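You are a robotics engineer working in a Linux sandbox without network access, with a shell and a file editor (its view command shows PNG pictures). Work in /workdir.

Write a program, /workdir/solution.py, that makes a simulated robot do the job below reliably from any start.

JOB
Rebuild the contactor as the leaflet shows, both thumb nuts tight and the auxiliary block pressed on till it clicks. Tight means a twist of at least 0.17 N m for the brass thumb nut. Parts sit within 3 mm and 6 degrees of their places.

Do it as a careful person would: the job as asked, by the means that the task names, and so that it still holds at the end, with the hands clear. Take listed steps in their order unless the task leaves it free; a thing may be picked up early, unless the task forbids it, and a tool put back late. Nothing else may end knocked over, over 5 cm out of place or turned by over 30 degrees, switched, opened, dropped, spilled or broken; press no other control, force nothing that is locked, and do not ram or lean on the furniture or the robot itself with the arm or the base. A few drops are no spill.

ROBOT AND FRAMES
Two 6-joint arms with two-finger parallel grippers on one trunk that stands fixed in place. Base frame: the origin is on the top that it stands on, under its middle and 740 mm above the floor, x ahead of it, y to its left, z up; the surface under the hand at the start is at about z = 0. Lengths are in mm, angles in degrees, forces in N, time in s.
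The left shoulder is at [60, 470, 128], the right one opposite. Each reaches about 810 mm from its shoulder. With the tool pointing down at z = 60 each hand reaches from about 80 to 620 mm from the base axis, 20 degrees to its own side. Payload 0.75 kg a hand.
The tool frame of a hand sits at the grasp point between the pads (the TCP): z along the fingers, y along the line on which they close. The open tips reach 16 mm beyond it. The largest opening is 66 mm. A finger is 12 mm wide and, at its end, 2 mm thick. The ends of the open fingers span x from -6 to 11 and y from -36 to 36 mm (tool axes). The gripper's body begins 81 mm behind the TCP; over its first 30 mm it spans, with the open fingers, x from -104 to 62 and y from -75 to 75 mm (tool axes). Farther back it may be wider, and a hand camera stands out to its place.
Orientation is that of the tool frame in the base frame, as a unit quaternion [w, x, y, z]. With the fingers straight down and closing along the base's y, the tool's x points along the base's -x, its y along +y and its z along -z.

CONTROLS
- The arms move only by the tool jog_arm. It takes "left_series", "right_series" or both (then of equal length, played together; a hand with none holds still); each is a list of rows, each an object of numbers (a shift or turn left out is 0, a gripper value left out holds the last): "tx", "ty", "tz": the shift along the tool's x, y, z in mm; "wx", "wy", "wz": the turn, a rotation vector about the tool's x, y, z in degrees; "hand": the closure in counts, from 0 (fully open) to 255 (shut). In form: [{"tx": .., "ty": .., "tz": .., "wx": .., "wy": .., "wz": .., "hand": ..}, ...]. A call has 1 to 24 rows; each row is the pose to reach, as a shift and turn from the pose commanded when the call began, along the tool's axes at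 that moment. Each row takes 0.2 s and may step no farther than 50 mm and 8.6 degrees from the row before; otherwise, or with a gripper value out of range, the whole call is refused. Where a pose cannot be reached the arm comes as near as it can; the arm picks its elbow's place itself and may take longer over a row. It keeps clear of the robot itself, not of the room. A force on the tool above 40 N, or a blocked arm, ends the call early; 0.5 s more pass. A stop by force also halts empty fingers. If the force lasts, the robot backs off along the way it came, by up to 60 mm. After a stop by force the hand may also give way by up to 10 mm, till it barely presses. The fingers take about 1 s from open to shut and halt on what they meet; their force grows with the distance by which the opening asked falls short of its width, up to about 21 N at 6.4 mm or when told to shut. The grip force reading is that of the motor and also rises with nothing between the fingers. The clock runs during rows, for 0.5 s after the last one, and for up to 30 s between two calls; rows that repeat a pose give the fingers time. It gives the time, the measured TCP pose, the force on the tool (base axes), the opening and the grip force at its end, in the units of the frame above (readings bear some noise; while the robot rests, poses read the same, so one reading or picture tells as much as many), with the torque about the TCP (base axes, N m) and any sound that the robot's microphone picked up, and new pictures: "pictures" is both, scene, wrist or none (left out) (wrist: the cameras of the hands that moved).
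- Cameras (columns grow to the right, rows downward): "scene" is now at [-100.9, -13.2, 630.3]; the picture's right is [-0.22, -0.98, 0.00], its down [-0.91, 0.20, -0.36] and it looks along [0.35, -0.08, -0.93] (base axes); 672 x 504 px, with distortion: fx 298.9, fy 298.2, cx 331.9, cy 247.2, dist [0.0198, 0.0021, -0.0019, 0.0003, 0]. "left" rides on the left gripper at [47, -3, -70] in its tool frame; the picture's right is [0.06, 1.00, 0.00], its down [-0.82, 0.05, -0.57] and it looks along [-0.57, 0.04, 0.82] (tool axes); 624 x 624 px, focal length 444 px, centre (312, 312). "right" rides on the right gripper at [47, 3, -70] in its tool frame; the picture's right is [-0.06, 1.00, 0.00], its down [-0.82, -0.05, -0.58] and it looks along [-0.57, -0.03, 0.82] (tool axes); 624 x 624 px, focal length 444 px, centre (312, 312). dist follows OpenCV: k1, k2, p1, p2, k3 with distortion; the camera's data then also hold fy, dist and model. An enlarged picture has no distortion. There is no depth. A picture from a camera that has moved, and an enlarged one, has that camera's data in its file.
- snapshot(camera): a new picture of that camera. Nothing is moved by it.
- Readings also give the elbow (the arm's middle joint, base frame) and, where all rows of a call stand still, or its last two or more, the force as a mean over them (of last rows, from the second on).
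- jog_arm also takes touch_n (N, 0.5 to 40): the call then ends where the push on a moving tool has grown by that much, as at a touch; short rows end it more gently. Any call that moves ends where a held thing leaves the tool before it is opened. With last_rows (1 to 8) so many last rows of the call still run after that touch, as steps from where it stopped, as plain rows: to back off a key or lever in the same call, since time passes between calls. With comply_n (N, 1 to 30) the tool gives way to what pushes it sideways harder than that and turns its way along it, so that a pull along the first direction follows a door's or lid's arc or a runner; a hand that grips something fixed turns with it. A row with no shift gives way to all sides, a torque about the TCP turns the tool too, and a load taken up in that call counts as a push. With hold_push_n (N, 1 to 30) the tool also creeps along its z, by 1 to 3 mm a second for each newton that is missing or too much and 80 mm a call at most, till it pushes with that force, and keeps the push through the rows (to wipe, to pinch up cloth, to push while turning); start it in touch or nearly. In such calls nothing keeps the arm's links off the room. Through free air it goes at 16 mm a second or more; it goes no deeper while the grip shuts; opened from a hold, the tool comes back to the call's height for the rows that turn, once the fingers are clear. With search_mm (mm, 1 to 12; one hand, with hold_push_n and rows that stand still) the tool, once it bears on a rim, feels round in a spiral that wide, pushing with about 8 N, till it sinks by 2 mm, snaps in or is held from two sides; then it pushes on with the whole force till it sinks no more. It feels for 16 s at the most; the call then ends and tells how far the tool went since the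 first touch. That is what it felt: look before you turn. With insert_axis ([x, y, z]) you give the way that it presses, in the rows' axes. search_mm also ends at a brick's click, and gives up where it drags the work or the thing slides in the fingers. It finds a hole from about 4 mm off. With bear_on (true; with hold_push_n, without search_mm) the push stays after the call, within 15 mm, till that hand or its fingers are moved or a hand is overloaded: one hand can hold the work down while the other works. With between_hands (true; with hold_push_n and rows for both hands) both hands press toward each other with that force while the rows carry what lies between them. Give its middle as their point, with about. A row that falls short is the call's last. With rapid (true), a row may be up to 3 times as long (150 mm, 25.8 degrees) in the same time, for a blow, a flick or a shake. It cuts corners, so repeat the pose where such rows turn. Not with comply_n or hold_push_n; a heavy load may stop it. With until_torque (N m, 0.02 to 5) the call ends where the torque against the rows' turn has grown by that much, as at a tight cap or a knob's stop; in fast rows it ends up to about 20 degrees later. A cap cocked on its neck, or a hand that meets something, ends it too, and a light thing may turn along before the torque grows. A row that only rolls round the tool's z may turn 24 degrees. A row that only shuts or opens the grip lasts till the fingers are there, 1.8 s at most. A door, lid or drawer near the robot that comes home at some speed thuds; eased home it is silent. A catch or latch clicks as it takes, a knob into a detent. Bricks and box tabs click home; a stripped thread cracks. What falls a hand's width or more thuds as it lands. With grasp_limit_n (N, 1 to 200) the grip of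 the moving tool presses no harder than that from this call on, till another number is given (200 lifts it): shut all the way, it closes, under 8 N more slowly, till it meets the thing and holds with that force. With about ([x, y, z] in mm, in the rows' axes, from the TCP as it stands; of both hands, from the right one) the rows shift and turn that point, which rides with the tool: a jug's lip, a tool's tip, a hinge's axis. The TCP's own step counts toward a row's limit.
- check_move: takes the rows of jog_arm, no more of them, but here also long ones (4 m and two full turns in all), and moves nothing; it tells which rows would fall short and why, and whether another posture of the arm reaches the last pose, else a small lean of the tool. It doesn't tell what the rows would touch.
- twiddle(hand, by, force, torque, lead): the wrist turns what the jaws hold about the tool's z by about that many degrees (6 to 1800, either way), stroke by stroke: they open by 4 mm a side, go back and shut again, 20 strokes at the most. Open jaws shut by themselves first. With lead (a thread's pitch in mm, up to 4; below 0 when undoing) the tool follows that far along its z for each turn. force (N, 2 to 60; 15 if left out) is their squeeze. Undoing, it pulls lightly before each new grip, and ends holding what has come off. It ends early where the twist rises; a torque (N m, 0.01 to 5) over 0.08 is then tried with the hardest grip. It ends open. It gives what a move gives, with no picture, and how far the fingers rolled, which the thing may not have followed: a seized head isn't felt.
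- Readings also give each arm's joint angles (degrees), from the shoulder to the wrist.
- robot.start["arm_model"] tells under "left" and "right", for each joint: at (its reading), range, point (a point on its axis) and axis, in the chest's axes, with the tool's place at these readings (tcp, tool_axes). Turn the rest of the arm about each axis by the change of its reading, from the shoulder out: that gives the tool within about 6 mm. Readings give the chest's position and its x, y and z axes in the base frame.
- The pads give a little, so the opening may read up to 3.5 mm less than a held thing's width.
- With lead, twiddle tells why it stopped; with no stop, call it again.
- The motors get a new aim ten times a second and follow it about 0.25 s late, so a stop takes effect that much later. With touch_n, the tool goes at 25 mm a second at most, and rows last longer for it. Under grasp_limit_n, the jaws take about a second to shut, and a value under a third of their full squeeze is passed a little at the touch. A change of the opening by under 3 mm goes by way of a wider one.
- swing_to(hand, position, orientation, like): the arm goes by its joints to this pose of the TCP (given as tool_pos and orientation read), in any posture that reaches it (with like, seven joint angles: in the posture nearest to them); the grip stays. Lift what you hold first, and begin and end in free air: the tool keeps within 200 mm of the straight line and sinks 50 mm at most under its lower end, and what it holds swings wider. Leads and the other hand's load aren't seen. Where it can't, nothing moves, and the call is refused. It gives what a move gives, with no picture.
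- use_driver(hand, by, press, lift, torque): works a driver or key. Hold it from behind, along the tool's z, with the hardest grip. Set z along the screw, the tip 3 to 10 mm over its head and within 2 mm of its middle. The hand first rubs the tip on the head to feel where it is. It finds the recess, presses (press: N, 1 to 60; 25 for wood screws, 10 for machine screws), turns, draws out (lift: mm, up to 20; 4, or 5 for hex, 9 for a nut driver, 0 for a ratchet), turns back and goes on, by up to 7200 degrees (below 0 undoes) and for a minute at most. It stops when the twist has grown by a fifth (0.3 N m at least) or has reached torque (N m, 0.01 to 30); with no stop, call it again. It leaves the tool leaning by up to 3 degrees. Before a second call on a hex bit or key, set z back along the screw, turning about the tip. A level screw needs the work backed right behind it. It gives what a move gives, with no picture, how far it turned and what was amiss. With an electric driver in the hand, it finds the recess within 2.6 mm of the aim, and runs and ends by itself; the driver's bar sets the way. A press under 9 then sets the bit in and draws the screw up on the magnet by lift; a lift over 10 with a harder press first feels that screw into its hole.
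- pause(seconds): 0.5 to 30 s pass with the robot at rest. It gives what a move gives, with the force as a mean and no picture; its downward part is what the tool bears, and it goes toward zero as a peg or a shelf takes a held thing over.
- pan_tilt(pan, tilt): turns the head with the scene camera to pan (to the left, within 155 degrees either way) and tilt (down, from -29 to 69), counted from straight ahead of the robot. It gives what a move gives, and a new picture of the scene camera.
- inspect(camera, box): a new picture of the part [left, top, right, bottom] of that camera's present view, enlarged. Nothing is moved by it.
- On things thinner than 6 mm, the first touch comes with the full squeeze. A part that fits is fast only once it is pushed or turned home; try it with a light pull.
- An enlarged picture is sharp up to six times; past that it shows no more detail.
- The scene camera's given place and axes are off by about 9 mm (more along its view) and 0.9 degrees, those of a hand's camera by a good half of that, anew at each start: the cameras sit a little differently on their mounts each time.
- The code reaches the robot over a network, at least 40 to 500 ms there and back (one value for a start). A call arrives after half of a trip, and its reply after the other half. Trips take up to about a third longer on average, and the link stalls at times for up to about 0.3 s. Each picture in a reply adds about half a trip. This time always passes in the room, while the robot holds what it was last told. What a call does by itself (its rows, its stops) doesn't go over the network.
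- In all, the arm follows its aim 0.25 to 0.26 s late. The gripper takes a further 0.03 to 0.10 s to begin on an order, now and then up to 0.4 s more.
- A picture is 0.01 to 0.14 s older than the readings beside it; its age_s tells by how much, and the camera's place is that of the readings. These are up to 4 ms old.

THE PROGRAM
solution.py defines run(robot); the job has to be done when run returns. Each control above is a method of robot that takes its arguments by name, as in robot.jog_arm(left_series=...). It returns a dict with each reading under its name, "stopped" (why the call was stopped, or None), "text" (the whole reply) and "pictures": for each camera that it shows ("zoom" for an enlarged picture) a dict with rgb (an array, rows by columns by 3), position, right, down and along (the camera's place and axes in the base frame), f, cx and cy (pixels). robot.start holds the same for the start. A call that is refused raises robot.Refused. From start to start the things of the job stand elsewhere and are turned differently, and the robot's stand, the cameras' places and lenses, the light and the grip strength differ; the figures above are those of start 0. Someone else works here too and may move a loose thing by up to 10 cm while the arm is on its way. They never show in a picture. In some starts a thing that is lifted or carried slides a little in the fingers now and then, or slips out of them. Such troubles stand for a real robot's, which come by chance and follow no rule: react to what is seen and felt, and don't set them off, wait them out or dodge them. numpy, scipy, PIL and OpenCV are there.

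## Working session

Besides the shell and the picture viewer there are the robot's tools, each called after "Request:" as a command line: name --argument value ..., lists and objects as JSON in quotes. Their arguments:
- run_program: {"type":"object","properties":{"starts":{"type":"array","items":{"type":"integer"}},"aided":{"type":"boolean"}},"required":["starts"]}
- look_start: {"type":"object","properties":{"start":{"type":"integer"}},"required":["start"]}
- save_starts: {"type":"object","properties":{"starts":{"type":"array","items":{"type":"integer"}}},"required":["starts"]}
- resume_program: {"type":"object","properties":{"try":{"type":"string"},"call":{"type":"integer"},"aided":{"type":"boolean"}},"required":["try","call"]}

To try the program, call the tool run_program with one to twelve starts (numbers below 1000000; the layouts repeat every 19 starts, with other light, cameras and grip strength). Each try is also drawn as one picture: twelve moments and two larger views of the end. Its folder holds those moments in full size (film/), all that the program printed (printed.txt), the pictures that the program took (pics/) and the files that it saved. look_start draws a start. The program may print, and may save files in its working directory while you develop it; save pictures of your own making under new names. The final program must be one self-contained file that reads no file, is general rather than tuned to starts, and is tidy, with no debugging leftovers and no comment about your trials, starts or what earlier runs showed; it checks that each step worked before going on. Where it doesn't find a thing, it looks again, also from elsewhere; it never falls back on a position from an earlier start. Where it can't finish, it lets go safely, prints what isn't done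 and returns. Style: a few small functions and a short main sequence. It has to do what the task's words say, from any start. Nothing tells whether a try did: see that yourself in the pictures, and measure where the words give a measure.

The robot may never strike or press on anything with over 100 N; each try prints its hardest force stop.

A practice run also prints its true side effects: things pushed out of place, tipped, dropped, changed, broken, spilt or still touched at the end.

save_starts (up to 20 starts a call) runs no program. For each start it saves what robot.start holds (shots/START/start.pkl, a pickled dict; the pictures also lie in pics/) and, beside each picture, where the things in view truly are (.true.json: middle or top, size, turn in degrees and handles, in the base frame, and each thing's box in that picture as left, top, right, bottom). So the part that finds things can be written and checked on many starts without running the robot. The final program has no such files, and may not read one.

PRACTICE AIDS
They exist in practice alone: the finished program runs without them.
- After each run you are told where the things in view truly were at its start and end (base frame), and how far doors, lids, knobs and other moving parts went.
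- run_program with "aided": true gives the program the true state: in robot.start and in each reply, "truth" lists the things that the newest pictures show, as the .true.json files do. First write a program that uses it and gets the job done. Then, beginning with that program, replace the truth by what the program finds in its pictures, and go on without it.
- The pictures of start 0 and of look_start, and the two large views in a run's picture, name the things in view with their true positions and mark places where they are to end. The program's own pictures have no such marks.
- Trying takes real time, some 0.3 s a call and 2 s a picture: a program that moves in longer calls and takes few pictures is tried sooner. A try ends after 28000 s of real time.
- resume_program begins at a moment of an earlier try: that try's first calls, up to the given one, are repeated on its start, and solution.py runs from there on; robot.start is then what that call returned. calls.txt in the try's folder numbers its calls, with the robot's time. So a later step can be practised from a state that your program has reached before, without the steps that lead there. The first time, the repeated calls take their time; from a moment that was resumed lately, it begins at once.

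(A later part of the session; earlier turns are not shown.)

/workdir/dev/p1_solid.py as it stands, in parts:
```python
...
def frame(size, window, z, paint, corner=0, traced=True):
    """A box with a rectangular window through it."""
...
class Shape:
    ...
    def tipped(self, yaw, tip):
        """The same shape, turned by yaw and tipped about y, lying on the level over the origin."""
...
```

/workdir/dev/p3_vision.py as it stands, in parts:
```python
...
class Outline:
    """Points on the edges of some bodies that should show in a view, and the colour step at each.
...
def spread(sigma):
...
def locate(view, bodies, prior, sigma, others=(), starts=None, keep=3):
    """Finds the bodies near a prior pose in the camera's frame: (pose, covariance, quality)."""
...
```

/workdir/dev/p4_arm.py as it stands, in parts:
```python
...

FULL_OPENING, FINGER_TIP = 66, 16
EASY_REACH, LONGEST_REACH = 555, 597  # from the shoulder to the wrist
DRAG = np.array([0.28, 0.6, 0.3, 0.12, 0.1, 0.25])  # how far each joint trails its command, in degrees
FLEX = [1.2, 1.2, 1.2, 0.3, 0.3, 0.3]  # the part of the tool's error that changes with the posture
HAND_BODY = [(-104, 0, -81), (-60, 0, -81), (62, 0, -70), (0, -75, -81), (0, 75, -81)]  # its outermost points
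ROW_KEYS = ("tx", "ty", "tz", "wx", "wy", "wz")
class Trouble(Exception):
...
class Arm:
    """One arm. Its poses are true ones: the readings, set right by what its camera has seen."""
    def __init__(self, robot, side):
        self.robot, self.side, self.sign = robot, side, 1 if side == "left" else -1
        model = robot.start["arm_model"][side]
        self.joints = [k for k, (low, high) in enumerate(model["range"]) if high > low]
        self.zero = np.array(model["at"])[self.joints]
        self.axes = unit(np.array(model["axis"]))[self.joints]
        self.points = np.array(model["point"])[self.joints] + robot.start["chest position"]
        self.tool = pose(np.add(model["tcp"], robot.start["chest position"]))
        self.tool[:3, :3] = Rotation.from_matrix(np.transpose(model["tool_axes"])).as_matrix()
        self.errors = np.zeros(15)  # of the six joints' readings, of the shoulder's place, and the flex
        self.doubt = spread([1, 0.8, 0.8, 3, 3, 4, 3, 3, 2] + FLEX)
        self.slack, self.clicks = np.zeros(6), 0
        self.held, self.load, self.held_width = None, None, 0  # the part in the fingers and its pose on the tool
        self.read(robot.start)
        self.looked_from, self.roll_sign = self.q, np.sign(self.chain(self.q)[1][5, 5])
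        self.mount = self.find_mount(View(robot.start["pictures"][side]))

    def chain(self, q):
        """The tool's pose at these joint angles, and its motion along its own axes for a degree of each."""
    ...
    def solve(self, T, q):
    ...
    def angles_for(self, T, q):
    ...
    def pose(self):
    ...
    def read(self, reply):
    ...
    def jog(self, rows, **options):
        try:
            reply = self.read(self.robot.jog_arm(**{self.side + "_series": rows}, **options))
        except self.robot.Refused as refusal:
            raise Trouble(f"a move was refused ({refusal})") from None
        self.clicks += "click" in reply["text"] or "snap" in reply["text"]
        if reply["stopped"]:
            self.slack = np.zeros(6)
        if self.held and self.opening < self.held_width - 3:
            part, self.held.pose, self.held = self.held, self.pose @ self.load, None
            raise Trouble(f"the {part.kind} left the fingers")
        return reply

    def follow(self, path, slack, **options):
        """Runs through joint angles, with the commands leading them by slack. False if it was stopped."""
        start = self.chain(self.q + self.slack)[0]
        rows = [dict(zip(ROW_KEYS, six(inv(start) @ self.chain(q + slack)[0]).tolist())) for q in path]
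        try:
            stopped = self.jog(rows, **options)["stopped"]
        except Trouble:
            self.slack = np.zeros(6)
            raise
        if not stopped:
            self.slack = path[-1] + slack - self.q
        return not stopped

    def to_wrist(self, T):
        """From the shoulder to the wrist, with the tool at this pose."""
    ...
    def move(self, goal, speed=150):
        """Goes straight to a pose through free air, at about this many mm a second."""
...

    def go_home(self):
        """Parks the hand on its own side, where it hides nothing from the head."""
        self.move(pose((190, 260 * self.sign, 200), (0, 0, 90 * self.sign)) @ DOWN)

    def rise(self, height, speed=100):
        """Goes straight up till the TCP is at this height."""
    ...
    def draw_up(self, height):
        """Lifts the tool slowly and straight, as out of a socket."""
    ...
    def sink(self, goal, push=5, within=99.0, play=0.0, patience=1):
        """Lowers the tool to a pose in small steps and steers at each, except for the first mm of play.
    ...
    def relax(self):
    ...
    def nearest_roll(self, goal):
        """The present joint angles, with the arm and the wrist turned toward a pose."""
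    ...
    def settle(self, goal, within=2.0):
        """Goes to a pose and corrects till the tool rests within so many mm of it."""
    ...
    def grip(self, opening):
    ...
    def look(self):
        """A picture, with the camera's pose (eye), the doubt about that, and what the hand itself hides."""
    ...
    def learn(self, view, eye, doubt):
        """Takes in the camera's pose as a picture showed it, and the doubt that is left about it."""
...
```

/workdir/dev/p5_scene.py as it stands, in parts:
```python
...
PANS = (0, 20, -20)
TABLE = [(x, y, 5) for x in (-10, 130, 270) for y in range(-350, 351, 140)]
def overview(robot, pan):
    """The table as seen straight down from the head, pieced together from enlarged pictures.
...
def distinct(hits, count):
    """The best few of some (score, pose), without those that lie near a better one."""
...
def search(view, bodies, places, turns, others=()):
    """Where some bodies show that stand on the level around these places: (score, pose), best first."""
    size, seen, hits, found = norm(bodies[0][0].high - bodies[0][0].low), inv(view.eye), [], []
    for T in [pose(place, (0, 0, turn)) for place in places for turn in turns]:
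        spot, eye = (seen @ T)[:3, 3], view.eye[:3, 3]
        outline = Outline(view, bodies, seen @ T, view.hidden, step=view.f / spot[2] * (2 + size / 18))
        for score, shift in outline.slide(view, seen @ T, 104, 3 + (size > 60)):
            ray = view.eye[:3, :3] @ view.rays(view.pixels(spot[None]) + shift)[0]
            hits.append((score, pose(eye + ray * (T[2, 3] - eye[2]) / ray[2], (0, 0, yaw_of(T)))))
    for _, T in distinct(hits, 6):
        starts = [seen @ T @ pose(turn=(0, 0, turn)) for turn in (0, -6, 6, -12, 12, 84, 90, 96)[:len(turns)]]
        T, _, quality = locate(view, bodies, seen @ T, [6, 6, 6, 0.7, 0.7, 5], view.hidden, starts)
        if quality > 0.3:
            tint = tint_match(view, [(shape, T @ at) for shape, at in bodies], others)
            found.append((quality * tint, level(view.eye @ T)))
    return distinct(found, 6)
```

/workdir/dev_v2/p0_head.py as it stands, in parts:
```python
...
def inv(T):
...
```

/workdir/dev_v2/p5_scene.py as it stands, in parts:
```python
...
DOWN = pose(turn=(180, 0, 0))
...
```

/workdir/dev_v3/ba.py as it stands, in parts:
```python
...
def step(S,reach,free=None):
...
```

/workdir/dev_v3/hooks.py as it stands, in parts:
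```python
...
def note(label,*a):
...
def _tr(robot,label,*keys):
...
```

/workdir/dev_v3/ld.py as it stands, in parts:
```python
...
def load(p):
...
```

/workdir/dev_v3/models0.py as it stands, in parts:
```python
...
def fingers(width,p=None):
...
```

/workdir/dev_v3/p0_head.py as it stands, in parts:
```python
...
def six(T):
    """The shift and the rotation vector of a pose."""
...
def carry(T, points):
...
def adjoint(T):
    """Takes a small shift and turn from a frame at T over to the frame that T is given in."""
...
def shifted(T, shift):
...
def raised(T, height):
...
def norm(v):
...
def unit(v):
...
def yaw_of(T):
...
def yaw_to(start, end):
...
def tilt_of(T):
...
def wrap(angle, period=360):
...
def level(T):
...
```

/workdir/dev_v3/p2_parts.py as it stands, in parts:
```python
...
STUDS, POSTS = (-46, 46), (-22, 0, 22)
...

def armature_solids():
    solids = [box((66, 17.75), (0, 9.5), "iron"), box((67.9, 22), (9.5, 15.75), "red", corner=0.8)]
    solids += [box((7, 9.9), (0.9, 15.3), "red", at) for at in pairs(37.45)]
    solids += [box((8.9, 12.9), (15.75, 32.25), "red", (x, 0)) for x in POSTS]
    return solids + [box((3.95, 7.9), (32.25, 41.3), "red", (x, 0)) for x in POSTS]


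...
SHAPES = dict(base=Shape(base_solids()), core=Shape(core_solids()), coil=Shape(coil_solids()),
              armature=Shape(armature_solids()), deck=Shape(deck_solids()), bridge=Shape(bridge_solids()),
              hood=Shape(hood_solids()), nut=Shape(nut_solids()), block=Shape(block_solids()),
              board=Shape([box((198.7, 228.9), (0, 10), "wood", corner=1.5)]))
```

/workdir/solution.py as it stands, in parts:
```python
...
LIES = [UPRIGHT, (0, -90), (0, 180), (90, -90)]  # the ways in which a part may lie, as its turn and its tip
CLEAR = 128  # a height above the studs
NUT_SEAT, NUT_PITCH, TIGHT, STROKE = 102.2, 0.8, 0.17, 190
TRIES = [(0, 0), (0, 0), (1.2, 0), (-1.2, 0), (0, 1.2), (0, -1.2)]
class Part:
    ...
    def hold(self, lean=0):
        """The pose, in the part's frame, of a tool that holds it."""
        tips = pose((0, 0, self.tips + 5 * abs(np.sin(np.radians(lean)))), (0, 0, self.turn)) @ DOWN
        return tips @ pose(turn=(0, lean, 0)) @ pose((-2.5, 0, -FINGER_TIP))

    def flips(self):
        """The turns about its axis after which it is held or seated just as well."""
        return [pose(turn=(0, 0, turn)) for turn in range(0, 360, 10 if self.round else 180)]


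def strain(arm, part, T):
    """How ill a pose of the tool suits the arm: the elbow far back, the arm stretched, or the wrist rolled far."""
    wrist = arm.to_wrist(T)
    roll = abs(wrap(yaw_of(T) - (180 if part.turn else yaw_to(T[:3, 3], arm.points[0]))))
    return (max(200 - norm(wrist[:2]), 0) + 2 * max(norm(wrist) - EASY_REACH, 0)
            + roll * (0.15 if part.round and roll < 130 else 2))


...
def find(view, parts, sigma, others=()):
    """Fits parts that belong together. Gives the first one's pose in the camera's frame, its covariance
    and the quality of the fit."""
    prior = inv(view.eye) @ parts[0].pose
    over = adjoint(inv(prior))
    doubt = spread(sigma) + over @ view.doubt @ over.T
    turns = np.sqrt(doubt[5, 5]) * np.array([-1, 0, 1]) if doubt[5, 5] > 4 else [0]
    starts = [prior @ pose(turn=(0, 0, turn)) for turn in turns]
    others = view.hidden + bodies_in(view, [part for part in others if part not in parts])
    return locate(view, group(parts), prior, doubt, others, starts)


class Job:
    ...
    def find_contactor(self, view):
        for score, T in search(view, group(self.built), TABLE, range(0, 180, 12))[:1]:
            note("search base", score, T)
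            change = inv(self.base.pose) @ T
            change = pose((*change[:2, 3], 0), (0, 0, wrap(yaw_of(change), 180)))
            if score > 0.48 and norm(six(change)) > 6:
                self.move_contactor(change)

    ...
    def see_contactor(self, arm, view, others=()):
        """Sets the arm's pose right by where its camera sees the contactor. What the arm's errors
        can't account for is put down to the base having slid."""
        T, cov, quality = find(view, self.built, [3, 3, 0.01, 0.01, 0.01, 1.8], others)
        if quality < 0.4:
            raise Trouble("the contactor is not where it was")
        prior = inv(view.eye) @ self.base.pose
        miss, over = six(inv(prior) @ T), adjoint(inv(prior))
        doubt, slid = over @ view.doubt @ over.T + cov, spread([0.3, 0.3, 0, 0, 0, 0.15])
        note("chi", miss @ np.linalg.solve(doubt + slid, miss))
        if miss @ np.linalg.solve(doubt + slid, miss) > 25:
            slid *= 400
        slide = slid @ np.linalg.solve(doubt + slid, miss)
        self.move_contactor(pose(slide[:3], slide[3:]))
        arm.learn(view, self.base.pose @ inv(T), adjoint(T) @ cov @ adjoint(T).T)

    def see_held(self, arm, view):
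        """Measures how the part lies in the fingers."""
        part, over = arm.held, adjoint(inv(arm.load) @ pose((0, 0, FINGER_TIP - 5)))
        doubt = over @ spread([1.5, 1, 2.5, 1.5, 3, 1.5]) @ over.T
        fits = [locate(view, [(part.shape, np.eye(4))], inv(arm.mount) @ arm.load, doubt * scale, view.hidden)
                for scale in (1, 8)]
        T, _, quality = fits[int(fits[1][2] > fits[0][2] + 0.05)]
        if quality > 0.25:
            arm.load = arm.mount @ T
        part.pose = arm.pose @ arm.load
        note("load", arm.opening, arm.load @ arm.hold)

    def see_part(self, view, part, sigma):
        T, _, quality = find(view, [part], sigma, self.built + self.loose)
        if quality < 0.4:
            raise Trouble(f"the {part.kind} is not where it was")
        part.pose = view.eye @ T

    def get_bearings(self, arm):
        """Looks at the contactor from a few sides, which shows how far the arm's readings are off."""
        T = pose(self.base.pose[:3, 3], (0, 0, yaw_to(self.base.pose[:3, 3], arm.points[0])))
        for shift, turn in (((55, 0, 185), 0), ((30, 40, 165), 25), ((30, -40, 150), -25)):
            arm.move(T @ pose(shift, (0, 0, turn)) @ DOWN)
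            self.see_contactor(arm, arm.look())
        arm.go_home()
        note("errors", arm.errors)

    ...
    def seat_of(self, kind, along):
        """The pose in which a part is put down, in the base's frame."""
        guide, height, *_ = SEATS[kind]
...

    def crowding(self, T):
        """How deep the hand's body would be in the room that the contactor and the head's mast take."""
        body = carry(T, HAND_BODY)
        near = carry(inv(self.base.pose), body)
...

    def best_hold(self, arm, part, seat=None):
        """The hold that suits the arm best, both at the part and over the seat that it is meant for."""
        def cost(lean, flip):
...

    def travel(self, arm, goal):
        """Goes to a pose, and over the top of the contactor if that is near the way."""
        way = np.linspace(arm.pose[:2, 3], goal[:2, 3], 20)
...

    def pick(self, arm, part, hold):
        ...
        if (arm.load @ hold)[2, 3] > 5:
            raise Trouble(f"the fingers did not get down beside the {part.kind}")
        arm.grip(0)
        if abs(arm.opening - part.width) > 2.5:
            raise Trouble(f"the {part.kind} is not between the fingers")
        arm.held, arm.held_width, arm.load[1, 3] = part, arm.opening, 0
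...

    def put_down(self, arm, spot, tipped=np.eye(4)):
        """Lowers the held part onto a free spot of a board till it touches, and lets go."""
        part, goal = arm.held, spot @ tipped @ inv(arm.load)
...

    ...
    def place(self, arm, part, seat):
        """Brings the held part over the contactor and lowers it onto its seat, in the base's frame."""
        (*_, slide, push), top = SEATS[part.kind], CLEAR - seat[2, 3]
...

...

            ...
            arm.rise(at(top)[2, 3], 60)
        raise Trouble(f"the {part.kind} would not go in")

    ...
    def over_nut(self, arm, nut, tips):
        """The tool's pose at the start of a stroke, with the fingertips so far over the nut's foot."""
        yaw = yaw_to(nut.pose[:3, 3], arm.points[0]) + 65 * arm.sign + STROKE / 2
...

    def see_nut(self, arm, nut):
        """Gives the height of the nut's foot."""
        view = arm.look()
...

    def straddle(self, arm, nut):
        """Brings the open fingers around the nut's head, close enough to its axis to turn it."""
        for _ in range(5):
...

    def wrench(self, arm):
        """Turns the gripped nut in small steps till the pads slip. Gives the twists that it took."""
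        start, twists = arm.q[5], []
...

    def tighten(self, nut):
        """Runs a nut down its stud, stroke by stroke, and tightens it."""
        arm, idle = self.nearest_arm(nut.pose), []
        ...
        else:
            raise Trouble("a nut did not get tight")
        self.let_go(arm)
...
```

View /tmp/a.png

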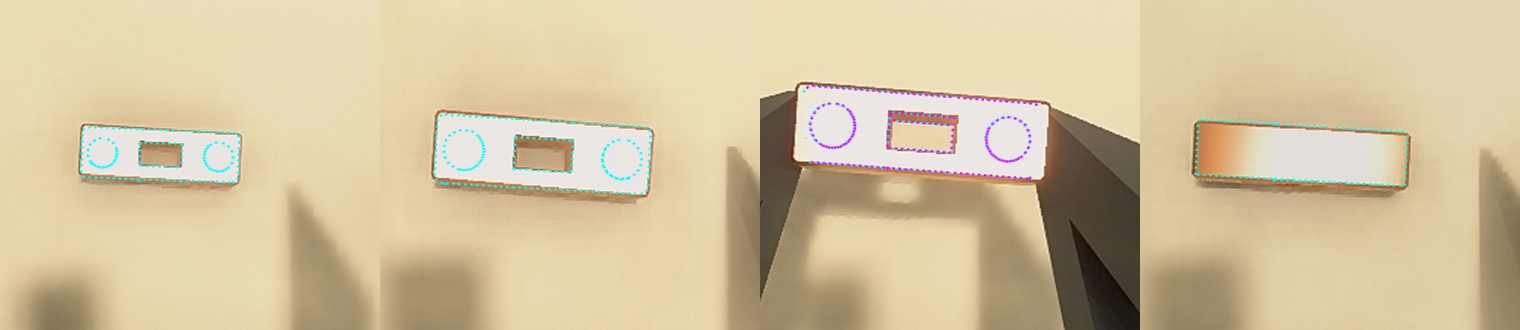

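```bash
cd /workdir; cp -r dev dev_v4; python3 - <<'E'
import re
def sub(path,a,b,count=1):
    s=open(path).read(); assert a in s,(path,a); open(path,'w').write(s.replace(a,b,count))
P='dev/p4_arm.py'
sub(P,'''        self.slack, self.clicks = np.zeros(6), 0
''','''        self.slack = np.zeros(6)  # how far the commanded joint angles lie from the measured ones
''')
sub(P,'''        self.clicks += "click" in reply["text"] or "snap" in reply["text"]
        if reply["stopped"]:
            self.slack = np.zeros(6)
        if self.held and self.opening < self.held_width - 3:
            part, self.held.pose, self.held = self.held, self.pose @ self.load, None
            raise Trouble(f"the {part.kind} left the fingers")
        return reply

    def follow(self, path, slack, **options):
        """Runs through joint angles, with the commands leading them by slack. False if it was stopped."""
        start = self.chain(self.q + self.slack)[0]
        rows = [dict(zip(ROW_KEYS, six(inv(start) @ self.chain(q + slack)[0]).tolist())) for q in path]
        try:
            stopped = self.jog(rows, **options)["stopped"]
        except Trouble:
            self.slack = np.zeros(6)
            raise
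        if not stopped:
            self.slack = path[-1] + slack - self.q
        return not stopped
''','''        reply["stopped"] = reply["stopped"] or "out of reach" in reply["text"]
        if reply["stopped"]:
            self.slack = np.zeros(6)
        if self.held:
            part = self.held
            part.pose = self.pose @ self.load
            part.clicked |= "click" in reply["text"] or "snap" in reply["text"]
            if self.opening < self.held_width - 3:
                self.held, self.slack = None, np.zeros(6)
                raise Trouble(f"the {part.kind} left the fingers")
        return reply

    def rows_for(self, path):
        start = self.chain(self.q + self.slack)[0]
        return [dict(zip(ROW_KEYS, six(inv(start) @ self.chain(q)[0]).tolist())) for q in path]

    def follow(self, path, slack):
        """Runs through joint angles, with the commands leading them by slack. False if it was stopped."""
        if self.jog(self.rows_for([q + slack for q in path]))["stopped"]:
            return False
        self.slack = path[-1] + slack - self.q
        return True

    def outward(self, T):
        return unit((T[:3, 3] - self.points[0]) * (1, 1, 0))

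    def off_foot(self, T, margin=8):
        """The pose itself or, if the hand may not come so near to the arm's own foot, the next one farther out."""
        for gap in range(0, 40, 2) if norm(T[:2, 3] - self.points[0, :2]) < 200 else ():
            trial = shifted(T, (gap - margin) * self.outward(T))
            rows = self.rows_for([self.angles_for(raised(trial, z), self.nearest_roll(T)) for z in (30, 15, 0)])
            if "body" not in self.robot.check_move(**{self.side + "_series": rows})["text"]:
                return shifted(T, gap * self.outward(T))
        return T
''')
P='dev/p5_scene.py'
sub(P,'''        T, _, quality = locate(view, bodies, seen @ T, [6, 6, 6, 0.7, 0.7, 5], view.hidden, starts)
''','''        T, _, quality = locate(view, bodies, seen @ T, [6, 6, 6, 0.7, 0.7, 5], [*view.hidden, *others], starts)
''')
E
cat > dev/p6_job.py <<'E'


# ---------------------------------------------------------------- the job

# How a part is held: the fingertips' height over its foot (below 0: till they touch the board),
# its width between the pads, and the hand's turn against it.
GRIPS = dict(base=(0, 0, 0), core=(17, 13.9, 90), coil=(8, 48, 0), armature=(20, 12.9, 0), deck=(-1.5, 55.6, 0),
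             bridge=(-1.5, 33.9, 0), hood=(5, 43, 0), nut=(7.5, 23, 0), block=(10, 41.4, 0))
# Where it is put: the part that guides it, the height of its foot, how far it slides on, and the push in N.
SEATS = dict(core=("base", 13, 6.5, 10), coil=("core", 25, 24, 10), armature=("base", 53, 16.5, 10),
             deck=("base", 70, 43, 10), bridge=("armature", 85.6, 8.7, 6), hood=("base", 80, 33, 10),
             nut=("base", 107.3, 5.7, 5), block=("hood", 102.2, 5.5, 14))
# The leaflet's steps: each part and its place along the contactor.
STEPS = ([("core", 0), ("coil", 0), ("armature", 0), ("deck", 0)] + [("bridge", x) for x in POSTS] + [("hood", 0)]
         + [("nut", x) for x in STUDS] + [("block", 0)])
# The ways in which a fallen part may lie, as its turn and its tip.
UPRIGHT, ON_END, ON_FACE, UPSIDE_DOWN = (0, 0), (0, -90), (90, -90), (0, 180)
LIES = dict(core=[ON_FACE], armature=[ON_FACE], bridge=[ON_END], nut=[ON_END, UPSIDE_DOWN],
            coil=[ON_END, ON_FACE, UPSIDE_DOWN], block=[ON_END, ON_FACE, UPSIDE_DOWN])
NECKS = dict(core=(26, 13.9), armature=(26, 8.9))  # the height and width at which a long part is held when fallen
SMALL = ("bridge", "nut", "block")
CLEAR = 128  # a height above the studs
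NUT_SEAT, NUT_PITCH, TIGHT, STROKE = 102.2, 0.8, 0.17, 190
TRIES = [(0, 0), (0, 0), (1.2, 0), (-1.2, 0), (0, 1.2), (0, -1.2)]  # where beside its seat a part is aimed
LOOKOUTS = [(x, y, 5) for x in (60, 160, 260) for y in (-300, -150, 0, 150, 300) if np.hypot(x, y) > 130]


class Part:
    def __init__(self, kind, T, lie=UPRIGHT):
        self.kind, self.clicked, self.lost = kind, False, False
        self.lay(T, lie)

    def lay(self, T, lie):
        self.pose, self.lie, self.shape, self.aside = T, lie, SHAPES[self.kind], 0
        self.tips, self.width, self.turn = GRIPS[self.kind]
        self.round = self.kind == "nut" and lie != ON_END
        if lie != UPRIGHT:
            middle, self.shape = self.shape.middle[2], self.shape.tipped(*lie)
            neck, self.width = NECKS.get(self.kind, (middle, 2 * self.shape.high[1]))
            self.tips, self.aside, self.turn = self.shape.middle[2] - 7, middle - neck, 0

    def hold(self, lean=0, flip=np.eye(4)):
        """The pose, in the part's frame, of a tool that holds it."""
        height = max(self.tips, -1.5 + 11 * abs(np.sin(np.radians(lean))))
        tips = pose((self.aside, 0, height), (0, 0, self.turn)) @ flip @ DOWN
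        return tips @ pose(turn=(0, lean, 0)) @ pose((-2.5, 0, -FINGER_TIP))

    def flips(self):
        """The turns about its axis after which it is held or seated just as well."""
        return [pose(turn=(0, 0, turn)) for turn in range(0, 360, 10 if self.round else 180)]

    def guises(self):
        """Copies of the part in each way that it may lie, with the turns that make it look different."""
        for lie in [UPRIGHT] + LIES.get(self.kind, []):
            guise = Part(self.kind, self.pose, lie)
            yield guise, [0] if guise.round else range(0, 360 if lie[1] == -90 else 180, 12)


def strain(arm, part, T):
    """How ill a pose of the tool suits the arm: the elbow far back, the arm stretched, or the wrist rolled far."""
    wrist = arm.to_wrist(T)
    roll = abs(wrap(yaw_of(T) - (180 if part.turn else yaw_to(T[:3, 3], arm.points[0]))))
    return (max(200 - norm(wrist[:2]), 0) + 2 * max(norm(wrist) - EASY_REACH, 0)
            + roll * (0.15 if part.round and roll < 130 else 2))


def apart(a, b):
    return norm(a[:2, 3] - b[:2, 3])


def group(parts):
    return [(part.shape, inv(parts[0].pose) @ part.pose) for part in parts]


def bodies_in(view, parts):
    return [(part.shape, inv(view.eye) @ part.pose) for part in parts]


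def find(view, parts, sigma, others=()):
    """Fits parts that belong together. Gives the first one's pose in the camera's frame, its covariance
    and the quality of the fit."""
    prior = inv(view.eye) @ parts[0].pose
    over = adjoint(inv(prior))
    doubt = spread(sigma) + over @ view.doubt @ over.T
    turns = np.sqrt(doubt[5, 5]) * np.array([-1, 0, 1]) if doubt[5, 5] > 4 else [0]
    starts = [prior @ pose(turn=(0, 0, turn)) for turn in turns]
    others = view.hidden + bodies_in(view, [part for part in others if part not in parts])
    return locate(view, group(parts), prior, doubt, others, starts)


def sightings(view, part, places, others):
    """Where a part shows around these places, however it lies: (score, pose), best first."""
    return distinct([hit for guise, turns in part.guises() for hit in
                     search(view, group([guise]), places, turns, bodies_in(view, others))], 3)


def make_out(view, part, others):
    """Tells how a part lies that has been sighted. The lie that accounts for the most edges wins."""
    fits = []
    for guise, turns in part.guises():
        for turn in range(0, max(turns) + 1, 90):
            guise.pose = part.pose @ pose(turn=(0, 0, turn))
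            T, _, quality = find(view, [guise], [5, 5, 3, 6, 6, 5], others)
            count = Outline(view, group([guise]), T, view.hidden + bodies_in(view, others)).weight.sum()
            fits.append((count * (quality - 0.45), quality, view.eye @ T, guise.lie))
    note("lies", [(round(a), round(b, 2), d, round(tilt_of(c))) for a, b, c, d in sorted(fits, key=lambda fit: -fit[0])[:4]])
    evidence, _, T, lie = max(fits, key=lambda fit: fit[0])
    if evidence > 0:
        part.lay(T if tilt_of(T) > 7 else level(T), lie)
    return evidence > 0


class Job:
    def __init__(self, robot):
        self.robot = robot
        self.arms = [Arm(robot, side) for side in ("left", "right")]
        self.base, self.built, self.loose, self.overview = None, [], [], None

    def nearest_arm(self, T):
        return min(self.arms, key=lambda arm: norm(arm.points[0, :2] - T[:2, 3]))

    def all_but(self, part):
        return [other for other in self.built + self.loose if other is not part]

    # Seeing

    def survey(self):
        """Finds the contactor's base and the loose parts from the head, with the arms out of the way."""
        for arm in self.arms:
            arm.move(shifted(arm.pose, (220 - arm.pose[0, 3], 0, max(240 - arm.pose[2, 3], 0))))
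            arm.go_home()
        wanted = ["base"] + [kind for kind, _ in STEPS]
        for pan in PANS:
            view = self.overview = overview(self.robot, pan)
            for kind in dict.fromkeys(wanted):
                hits = search(view, [(SHAPES[kind], np.eye(4))], TABLE, [0] if kind == "nut" else range(0, 180, 12),
                              bodies_in(view, self.loose))
                note("search", kind, [(round(float(score), 2), six(T)[[0, 1, 2, 5]]) for score, T in hits[:4]])
                for _, T in [hit for hit in hits if hit[0] > 0.48][:wanted.count(kind)]:
                    self.loose.append(Part(kind, T))
                    wanted.remove(kind)
            if not wanted:
                break
        if "base" in wanted:
            raise Trouble("the contactor's base was not found")
        self.base = next(part for part in self.loose if part.kind == "base")
        self.base.pose[2, 3] = 0
        self.loose.remove(self.base)
        self.built.append(self.base)
        for arm in self.arms:
            arm.spots = [part.pose[:2, 3] for part in self.loose
                         if part.kind not in SMALL and self.nearest_arm(part.pose) is arm]
        for kind in wanted:
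            self.loose.append(Part(kind, np.eye(4)))
            self.loose[-1].lost = True

    def find_contactor(self):
        """Looks from the head whether the contactor has been moved."""
        self.overview = overview(self.robot, 0)
        for score, T in search(self.overview, group(self.built), TABLE, range(0, 180, 12))[:1]:
            note("search base", score, inv(self.base.pose) @ T)
            change = inv(self.base.pose) @ T
            change = pose((*change[:2, 3], 0), (0, 0, wrap(yaw_of(change), 180)))
            if score > 0.48 and norm(six(change)) > 6:
                self.move_contactor(change)

    def move_contactor(self, change):
        change = self.base.pose @ change @ inv(self.base.pose)
        for part in self.built:
            part.pose = change @ part.pose

    def see_contactor(self, arm, view, others=()):
        """Sets the arm's pose right by where its camera sees the contactor. What the arm's errors
        can't account for is put down to the base having slid."""
        T, cov, quality = find(view, self.built, [3, 3, 0.01, 0.01, 0.01, 1.8], others)
        if quality < 0.4:
            raise Trouble("the contactor is not where it was")
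        prior = inv(view.eye) @ self.base.pose
        miss, over = six(inv(prior) @ T), adjoint(inv(prior))
        doubt, slid = over @ view.doubt @ over.T + cov, spread([0.3, 0.3, 0, 0, 0, 0.15])
        note("chi", miss @ np.linalg.solve(doubt + slid, miss))
        if miss @ np.linalg.solve(doubt + slid, miss) > 25:
            slid *= 400
        slide = slid @ np.linalg.solve(doubt + slid, miss)
        self.move_contactor(pose(slide[:3], slide[3:]))
        arm.learn(view, self.base.pose @ inv(T), adjoint(T) @ cov @ adjoint(T).T)

    def see_held(self, arm, view):
        """Measures how the part lies in the fingers."""
        part, over = arm.held, adjoint(inv(arm.load) @ pose((0, 0, FINGER_TIP - 5)))
        doubt = over @ spread([1.5, 1, 2.5, 1.5, 3, 1.5]) @ over.T
        fits = [locate(view, group([part]), inv(arm.mount) @ arm.load, doubt * scale, view.hidden) for scale in (1, 8)]
        T, _, quality = fits[int(fits[1][2] > fits[0][2] + 0.05)]
        if quality > 0.25:
            arm.load = arm.mount @ T
        part.pose = arm.pose @ arm.load
        note("load", arm.opening, arm.load @ arm.hold)

    def see_part(self, view, part, sigma):
        T, _, quality = find(view, [part], sigma, self.built + self.loose)
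        if quality < 0.33:
            raise Trouble(f"the {part.kind} is not where it was")
        part.pose = view.eye @ T

    def get_bearings(self, arm):
        """Looks at the contactor from a few sides, which shows how far the arm's readings are off."""
        T = pose(self.base.pose[:3, 3], (0, 0, yaw_to(self.base.pose[:3, 3], arm.points[0])))
        for shift, turn in (((55, 0, 185), 0), ((30, 40, 165), 25), ((30, -40, 150), -25)):
            arm.move(T @ pose(shift, (0, 0, turn)) @ DOWN)
            self.see_contactor(arm, arm.look())
        arm.go_home()
        note("errors", arm.errors)

    # Picking and placing

    def seat_of(self, kind, along):
        """The pose in which a part is put down, in the base's frame."""
        guide, height, *_ = SEATS[kind]
        guide = inv(self.base.pose) @ next(part.pose for part in self.built if part.kind == guide)
        return level(guide) @ pose((along * np.sign(guide[0, 0]), 0, height - guide[2, 3]))

    def crowding(self, T):
        """How deep the hand's body would be in the room that the contactor and the head's mast take."""
        body = carry(T, HAND_BODY)
        near = carry(inv(self.base.pose), body)
        return max(0, ((75, 48, CLEAR) - np.c_[abs(near[:, :2]), near[:, 2]]).min(1).max(), 45 - norm(body[:, :2]).min())

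    def best_hold(self, arm, part, seat=None):
        """The hold that suits the arm best, both at the part and over the seat that it is meant for."""
        target = part.pose if seat is None else self.base.pose @ seat
        targets = [raised(target, CLEAR - target[2, 3]) @ flip for flip in part.flips()[::4 if part.round else 1]]

        def cost(lean, flip):
            hold = part.hold(lean, flip)
            return (abs(lean) + strain(arm, part, part.pose @ hold) + 20 * self.crowding(part.pose @ hold)
                    + min(strain(arm, part, T @ hold) for T in targets))

        leans = [0] if part.turn else range(-15, 21, 5)
        way = min([(lean, flip) for lean in leans for flip in part.flips()], key=lambda way: cost(*way))
        note("lean", way[0])
        return part.hold(*way)

    def travel(self, arm, goal):
        """Goes to a pose, and over the top of the contactor if that is near the way."""
        way = np.linspace(arm.pose[:2, 3], goal[:2, 3], 20)
        if norm(way - self.base.pose[:2, 3]).min() < 120:
            arm.rise(CLEAR + 40)
            if goal[2, 3] < CLEAR + 30:
                arm.move(raised(goal, CLEAR + 40 - goal[2, 3]))
        arm.move(goal)

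    def pick(self, arm, part, hold):
        arm.hold = hold
        self.travel(arm, arm.off_foot(raised(part.pose @ hold, 55)))
        self.see_part(arm.look(), part, [5, 5, 5, 0.2, 0.2, 2.5])
        arm.settle(arm.off_foot(raised(part.pose @ hold, part.shape.high[2] - part.tips + 12)))
        self.see_part(arm.look(), part, [0.5, 0.5, 0.5, 0.2, 0.2, 1])
        arm.grip(part.width + 12)
        goal = arm.off_foot(part.pose @ hold, margin=3)
        if not arm.sink(goal, within=3):
            arm.relax()
        note("grip", inv(arm.pose) @ part.pose @ hold, arm.force, apart(goal, part.pose @ hold))
        if arm.pose[2, 3] > goal[2, 3] + 5:
            raise Trouble(f"the fingers did not get down beside the {part.kind}")
        arm.grip(0)
        if apart(goal, part.pose @ hold) > 3:  # it is only nipped at its edge: draw it out and take it anew
            arm.move(shifted(arm.pose, 25 * arm.outward(goal) + (0, 0, 2)), 30)
            part.pose = shifted(part.pose, 25 * arm.outward(goal) * (arm.opening > part.width / 2))
            self.let_go(arm, 60)
            raise Trouble(f"the {part.kind} lay too near the arm's foot")
        if abs(arm.opening - part.width) > 2.5:
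            raise Trouble(f"the {part.kind} is not between the fingers")
        arm.held, arm.held_width, arm.load, arm.picked_at = part, arm.opening, inv(arm.pose) @ part.pose, part.pose
        arm.load[1, 3] = 0
        arm.draw_up(12)
        arm.move(arm.off_foot(raised(arm.pose, 38)), 60)
        self.see_held(arm, arm.look())

    def put_down(self, arm, spot, tipped=np.eye(4)):
        """Lowers the held part onto a free spot of a board till it touches, and lets go."""
        part, goal = arm.held, spot @ tipped @ inv(arm.load)
        self.travel(arm, raised(goal, 25))
        arm.sink(raised(goal, -15))
        arm.relax()
        self.let_go(arm, 60)
        part.pose = spot

    def let_go(self, arm, height=CLEAR + 25):
        arm.grip(max(arm.opening, arm.held_width) + 10)
        arm.move(raised(arm.pose, 25), 40)
        arm.rise(height, 80)
        arm.grip(FULL_OPENING)

    def check_aim(self, arm, contactor=True):
        view = arm.look()
        self.see_held(arm, view)
        if contactor:
            self.see_contactor(arm, view, [arm.held])
        arm.held.pose = arm.pose @ arm.load

    def place(self, arm, part, seat):
        """Brings the held part over the contactor and lowers it onto its seat, in the base's frame."""
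        (*_, slide, push), top = SEATS[part.kind], CLEAR - seat[2, 3]
        blind = part.kind in ("deck", "hood")  # they hide the contactor from the camera when right over it
        seat = min([seat @ flip for flip in part.flips()],
                   key=lambda way: strain(arm, part, raised(self.base.pose @ way @ inv(arm.load), top)))

        def at(height, aside=(0, 0)):
            return self.base.pose @ seat @ pose((*aside, height)) @ inv(arm.load)

        self.travel(arm, shifted(at(top + 5), (0, 150 * arm.sign, 0)))
        for aside in TRIES:
            lookouts = [at(top, (0, y)) for y in ((-55, 55) if blind else (0,))]
            arm.settle(min(lookouts, key=lambda T: norm(arm.to_wrist(T))))
            self.check_aim(arm)
            if blind:
                arm.settle(at(top))
            elif top > slide + 20:
                arm.sink(at(slide + 12))
                self.check_aim(arm)
            part.clicked = False
            arm.sink(at(slide + 4, aside), within=0.6)
            if arm.sink(at(slide - 3.5, aside), push, play=0.3, patience=3):
                arm.sink(at(-3, aside), push, play=1, patience=2)
                if part.kind == "block" and not part.clicked:
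                    arm.sink(at(-5, aside), 2 * push, play=1, patience=3)
            self.check_aim(arm, not blind)
            note("seen", inv(self.base.pose @ seat) @ part.pose)
            if part.clicked if part.kind == "block" else (inv(self.base.pose @ seat) @ part.pose)[2, 3] < min(slide - 2.5, 5):
                return
            arm.draw_up(12)
            arm.rise(at(top)[2, 3], 60)
        raise Trouble(f"the {part.kind} would not go in")

    def is_seated(self, arm, part, seat):
        """Looks whether the part shows on its seat."""
        depth = np.clip((inv(self.base.pose @ seat) @ part.pose)[2, 3], -5 * part.round, 0)
        trial = Part(part.kind, raised(self.base.pose @ seat, depth))
        view = arm.look()
        self.see_contactor(arm, view, [trial])
        T, _, quality = find(view, [trial], [1, 1, 2, 1, 1, 1], self.built)
        miss = inv(self.base.pose @ seat) @ view.eye @ T
        note("seated", quality, miss)
        if quality < 0.45 or norm(miss[:2, 3]) > 3 or miss[2, 3] > 3.5 or tilt_of(miss) > 6:
            return False
        part.lay(self.base.pose @ seat @ level(raised(miss, depth - miss[2, 3])), UPRIGHT)
        return part.clicked or part.kind != "block"

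    def fit(self, part, along):
        """Puts a part on its seat, from wherever it has got to."""
        if part in self.built:
            self.built.remove(part)
            self.loose.append(part)
        seat, lost, part.lost = self.seat_of(part.kind, along), part.lost, True
        near = apart(part.pose, self.base.pose) < 100
        if not (lost and near and self.is_seated(self.hover(self.base.pose @ seat), part, seat)):
            if lost:
                self.find_again(part)
            for _ in range(4):
                if part.lie != UPRIGHT:
                    self.turn_over(part)
            arm = self.take_turn(part.pose)
            self.pick(arm, part, self.best_hold(arm, part, seat))
            self.place(arm, part, seat)
            self.let_go(arm)
            if not self.is_seated(arm, part, seat):
                raise Trouble(f"the {part.kind} is not on its seat")
        self.loose.remove(part)
        self.built.append(part)
        if part.kind == "nut":
            self.tighten(self.take_turn(part.pose), part)

    def take_turn(self, T):
        """Gives the arm that is nearest to a pose, once the other one is out of the way."""
        arm = self.nearest_arm(T)
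        for other in self.arms:
            if other is not arm:
                other.go_home()
        return arm

    # Getting over mishaps

    def insist(self, step, *arguments):
        """Tries a step till it works. After a mishap the hands back off and the head has a new look."""
        for attempt in range(10):
            try:
                if attempt:
                    self.back_off()
                    self.find_contactor()
                return step(*arguments)
            except Trouble as trouble:
                print(f"Mishap: {trouble}.")
                _tr(self.robot, "mishap", *[getattr(part, "kind", "base") for part in arguments[:1]])
        raise Trouble("too many mishaps")

    def back_off(self):
        """Puts down what the hands hold and parks them."""
        for arm in self.arms:
            if arm.held:
                part, spot = arm.held, arm.picked_at
                arm.move(raised(arm.pose, 15), 20)
                if part.kind in SMALL or spot[2, 3] > 20:
                    spot = self.bench(arm, part)
                self.put_down(arm, min([level(spot) @ flip for flip in part.flips()],
                                       key=lambda T: strain(arm, part, T @ inv(arm.load))))
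            elif not arm.is_home():
                self.let_go(arm, CLEAR + 40)
            arm.go_home()

    def hover(self, T):
        """Brings the nearest hand over a pose, for a look. Gives its arm."""
        arm = self.take_turn(T)
        height = max(T[2, 3] + 80, CLEAR + 35 if apart(T, self.base.pose) < 130 else 0)
        over = pose((*T[:2, 3], height), (0, 0, yaw_to(T[:3, 3], arm.points[0]))) @ DOWN
        over = shifted(over, max(200 - norm(T[:2, 3] - arm.points[0, :2]), 0) * arm.outward(T))
        self.travel(arm, over @ pose(turn=(0, np.clip((200 - norm(T[:2, 3] - arm.points[0, :2])) / 2, 0, 30), 0)))
        return arm

    def examine(self, part, T, wide=False):
        """Has a close look at a place. True if the part is there, and then it is known how it lies."""
        view, others = self.hover(T).look(), self.all_but(part)
        _keep(self, view, part, T)
        steps = (-80, 0, 80) if wide else (0,)
        for score, sighted in sightings(view, part, [T[:3, 3] + (x, y, 0) for x in steps for y in steps], others)[:1]:
            note("sighted", score, sighted)
            if score > 0.4 and apart(sighted, T) > 40:
                return wide and self.examine(part, sighted)
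            part.pose = sighted
            return score > 0.3 and make_out(view, part, others)
        return False

    def find_again(self, part):
        """Looks for a part: on the contactor if it was there, then from the head, then all over from the hands."""
        last = part.pose
        hits = sightings(self.overview, part, TABLE, self.all_but(part))
        note("from the head", [(round(float(score), 2), six(T)[[0, 1, 2, 5]]) for score, T in hits])
        places = [(T, False) for score, T in hits if score > 0.35 and 90 < norm(T[:2, 3]) and T[0, 3] < 350]
        if apart(last, self.base.pose) < 100:
            top = max(other.pose[2, 3] + (other is not self.base) * other.shape.high[2] for other in self.built)
            places[:0] = [(last, False), (raised(last, top - last[2, 3]), False)]
        places += [(T, True) for T in sorted(map(pose, LOOKOUTS), key=lambda T: apart(T, last))]
        if not any(self.examine(part, *place) for place in places):
            part.pose = last
            raise Trouble(f"the {part.kind} is nowhere to be seen")

    def bench(self, arm, part):
        """A free spot on the arm's board, turned so that the hand has room to lean along its x."""
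        others = [other for other in self.loose if other is not part]
        middle = np.mean(arm.spots, 0)

        def cost(T):
            return (sum(300 * (apart(T, other.pose) < 55) for other in others) + norm(T[:2, 3] - middle)
                    + sum(100 * (apart(T @ pose((-135, 0, 0)), other.pose) < 60) for other in others))

        return min([pose((*spot, 10), (0, 0, yaw_to(spot, arm.points[0]) + turn * arm.sign))
                    for spot in [middle, *arm.spots] for turn in (90, -90)], key=cost)

    def turn_over(self, part):
        """Takes a fallen part to a free spot and tips it there by a quarter turn, toward upright."""
        arm = self.take_turn(part.pose)
        bench = self.bench(arm, part)
        if apart(part.pose, bench) > 20 or abs(wrap(yaw_of(part.pose) - yaw_of(bench))) > 25:
            self.pick(arm, part, self.best_hold(arm, part))
            self.put_down(arm, bench)
        self.pick(arm, part, part.hold(33))
        self.put_down(arm, level(arm.picked_at), part.hold(-47) @ arm.load)
        if not self.examine(part, part.pose):
            raise Trouble(f"the {part.kind} has rolled off")

    # Tightening

    def over_nut(self, arm, nut, tips):
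        """The tool's pose at the start of a stroke, with the fingertips so far over the nut's foot."""
        yaw = yaw_to(nut.pose[:3, 3], arm.points[0]) + 65 * arm.sign + STROKE / 2
        return pose(nut.pose[:3, 3], (0, 0, yaw)) @ pose((-0.3, 0, tips + FINGER_TIP)) @ DOWN

    def see_nut(self, arm, nut):
        """Gives the height of the nut's foot."""
        view = arm.look()
        self.see_contactor(arm, view)
        self.see_part(view, nut, [0.5, 0.5, 1, 0.1, 0.1, 0.01])
        nut.pose = level(nut.pose)
        note("nut", inv(self.base.pose) @ nut.pose, inv(self.over_nut(arm, nut, 5)) @ arm.pose, arm.slack)
        return nut.pose[2, 3]

    def straddle(self, arm, nut):
        """Brings the open fingers around the nut's head, close enough to its axis to turn it."""
        for _ in range(5):
            miss = (inv(arm.pose) @ self.over_nut(arm, nut, 5))[:3, 3]
            if abs(miss[0]) < 1.3 and abs(miss[1]) < 2 and abs(miss[2]) < 2.5:
                return
            if miss[2] < -1:
                arm.draw_up(4 - miss[2])
            arm.sink(self.over_nut(arm, nut, 5), within=0.8)
            self.see_nut(arm, nut)

    def wrench(self, arm):
        """Turns the gripped nut in small steps till the pads slip. Gives the twists that it took."""
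        start, twists = arm.q[5], []
        for _ in range(10):
            arm.roll(5, 3, 0)
            twists.append(-arm.twist)
        note("wrench", np.array(twists))
        arm.roll((start - arm.q[5]) * arm.roll_sign, 22, 36)
        return twists

    def tighten(self, arm, nut):
        """Runs a nut down its stud, stroke by stroke, and tightens it."""
        idle = []
        arm.go_home()
        arm.grip(36)
        arm.move(shifted(self.over_nut(arm, nut, 40), (0, 120 * arm.sign, 0)))
        arm.settle(self.over_nut(arm, nut, 30))
        self.see_nut(arm, nut)
        for stroke in range(30):
            self.straddle(arm, nut)
            turned = arm.roll(STROKE, 10, 0, until_torque=0.12)
            note("rolled", turned, arm.twist, arm.opening, arm.force)
            free = turned > STROKE - 4 and abs(arm.twist) < 0.16
            idle += [-arm.twist] * int(free)
            arm.roll(-turned, 22, 36)
            if free and stroke % 3 < 2:
                nut.pose = raised(nut.pose, -NUT_PITCH * turned / 360)
            elif self.see_nut(arm, nut) < NUT_SEAT + 1 and not free:
                self.straddle(arm, nut)
                twist = np.sort(self.wrench(arm))[-3:].mean() - np.mean(idle or 0.08)
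                print(f"A nut is down, with a twist of {twist:.2f} N m.")
                if twist >= TIGHT:
                    break
        else:
            raise Trouble("a nut did not get tight")
        self.let_go(arm)
E
python3 - <<'E'
def sub(path,a,b,count=1):
    s=open(path).read(); assert a in s,(path,a); open(path,'w').write(s.replace(a,b,count))
P='/workdir/dev/p4_arm.py'
sub(P,'''    def go_home(self):
        """Parks the hand on its own side, where it hides nothing from the head."""
        self.move(pose((190, 260 * self.sign, 200), (0, 0, 90 * self.sign)) @ DOWN)
''','''    def is_home(self):
        return norm(self.pose[:3, 3] - self.home[:3, 3]) < 25

    def go_home(self):
        if not self.is_home():
            self.rise(CLEAR + 25)
            self.move(self.home)
''')
sub(P,'''        self.read(robot.start)
''','''        self.home = pose((190, 260 * self.sign, 200), (0, 0, 90 * self.sign)) @ DOWN  # it hides nothing from the head
        self.read(robot.start)
''')
sub(P,'''FULL_OPENING, FINGER_TIP = 66, 16
''','''FULL_OPENING, FINGER_TIP = 66, 16
CLEAR = 128  # a height above the contactor's studs
''')
sub('/workdir/dev/p6_job.py','''CLEAR = 128  # a height above the studs
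''','')
E
```

```text
(no output)
```

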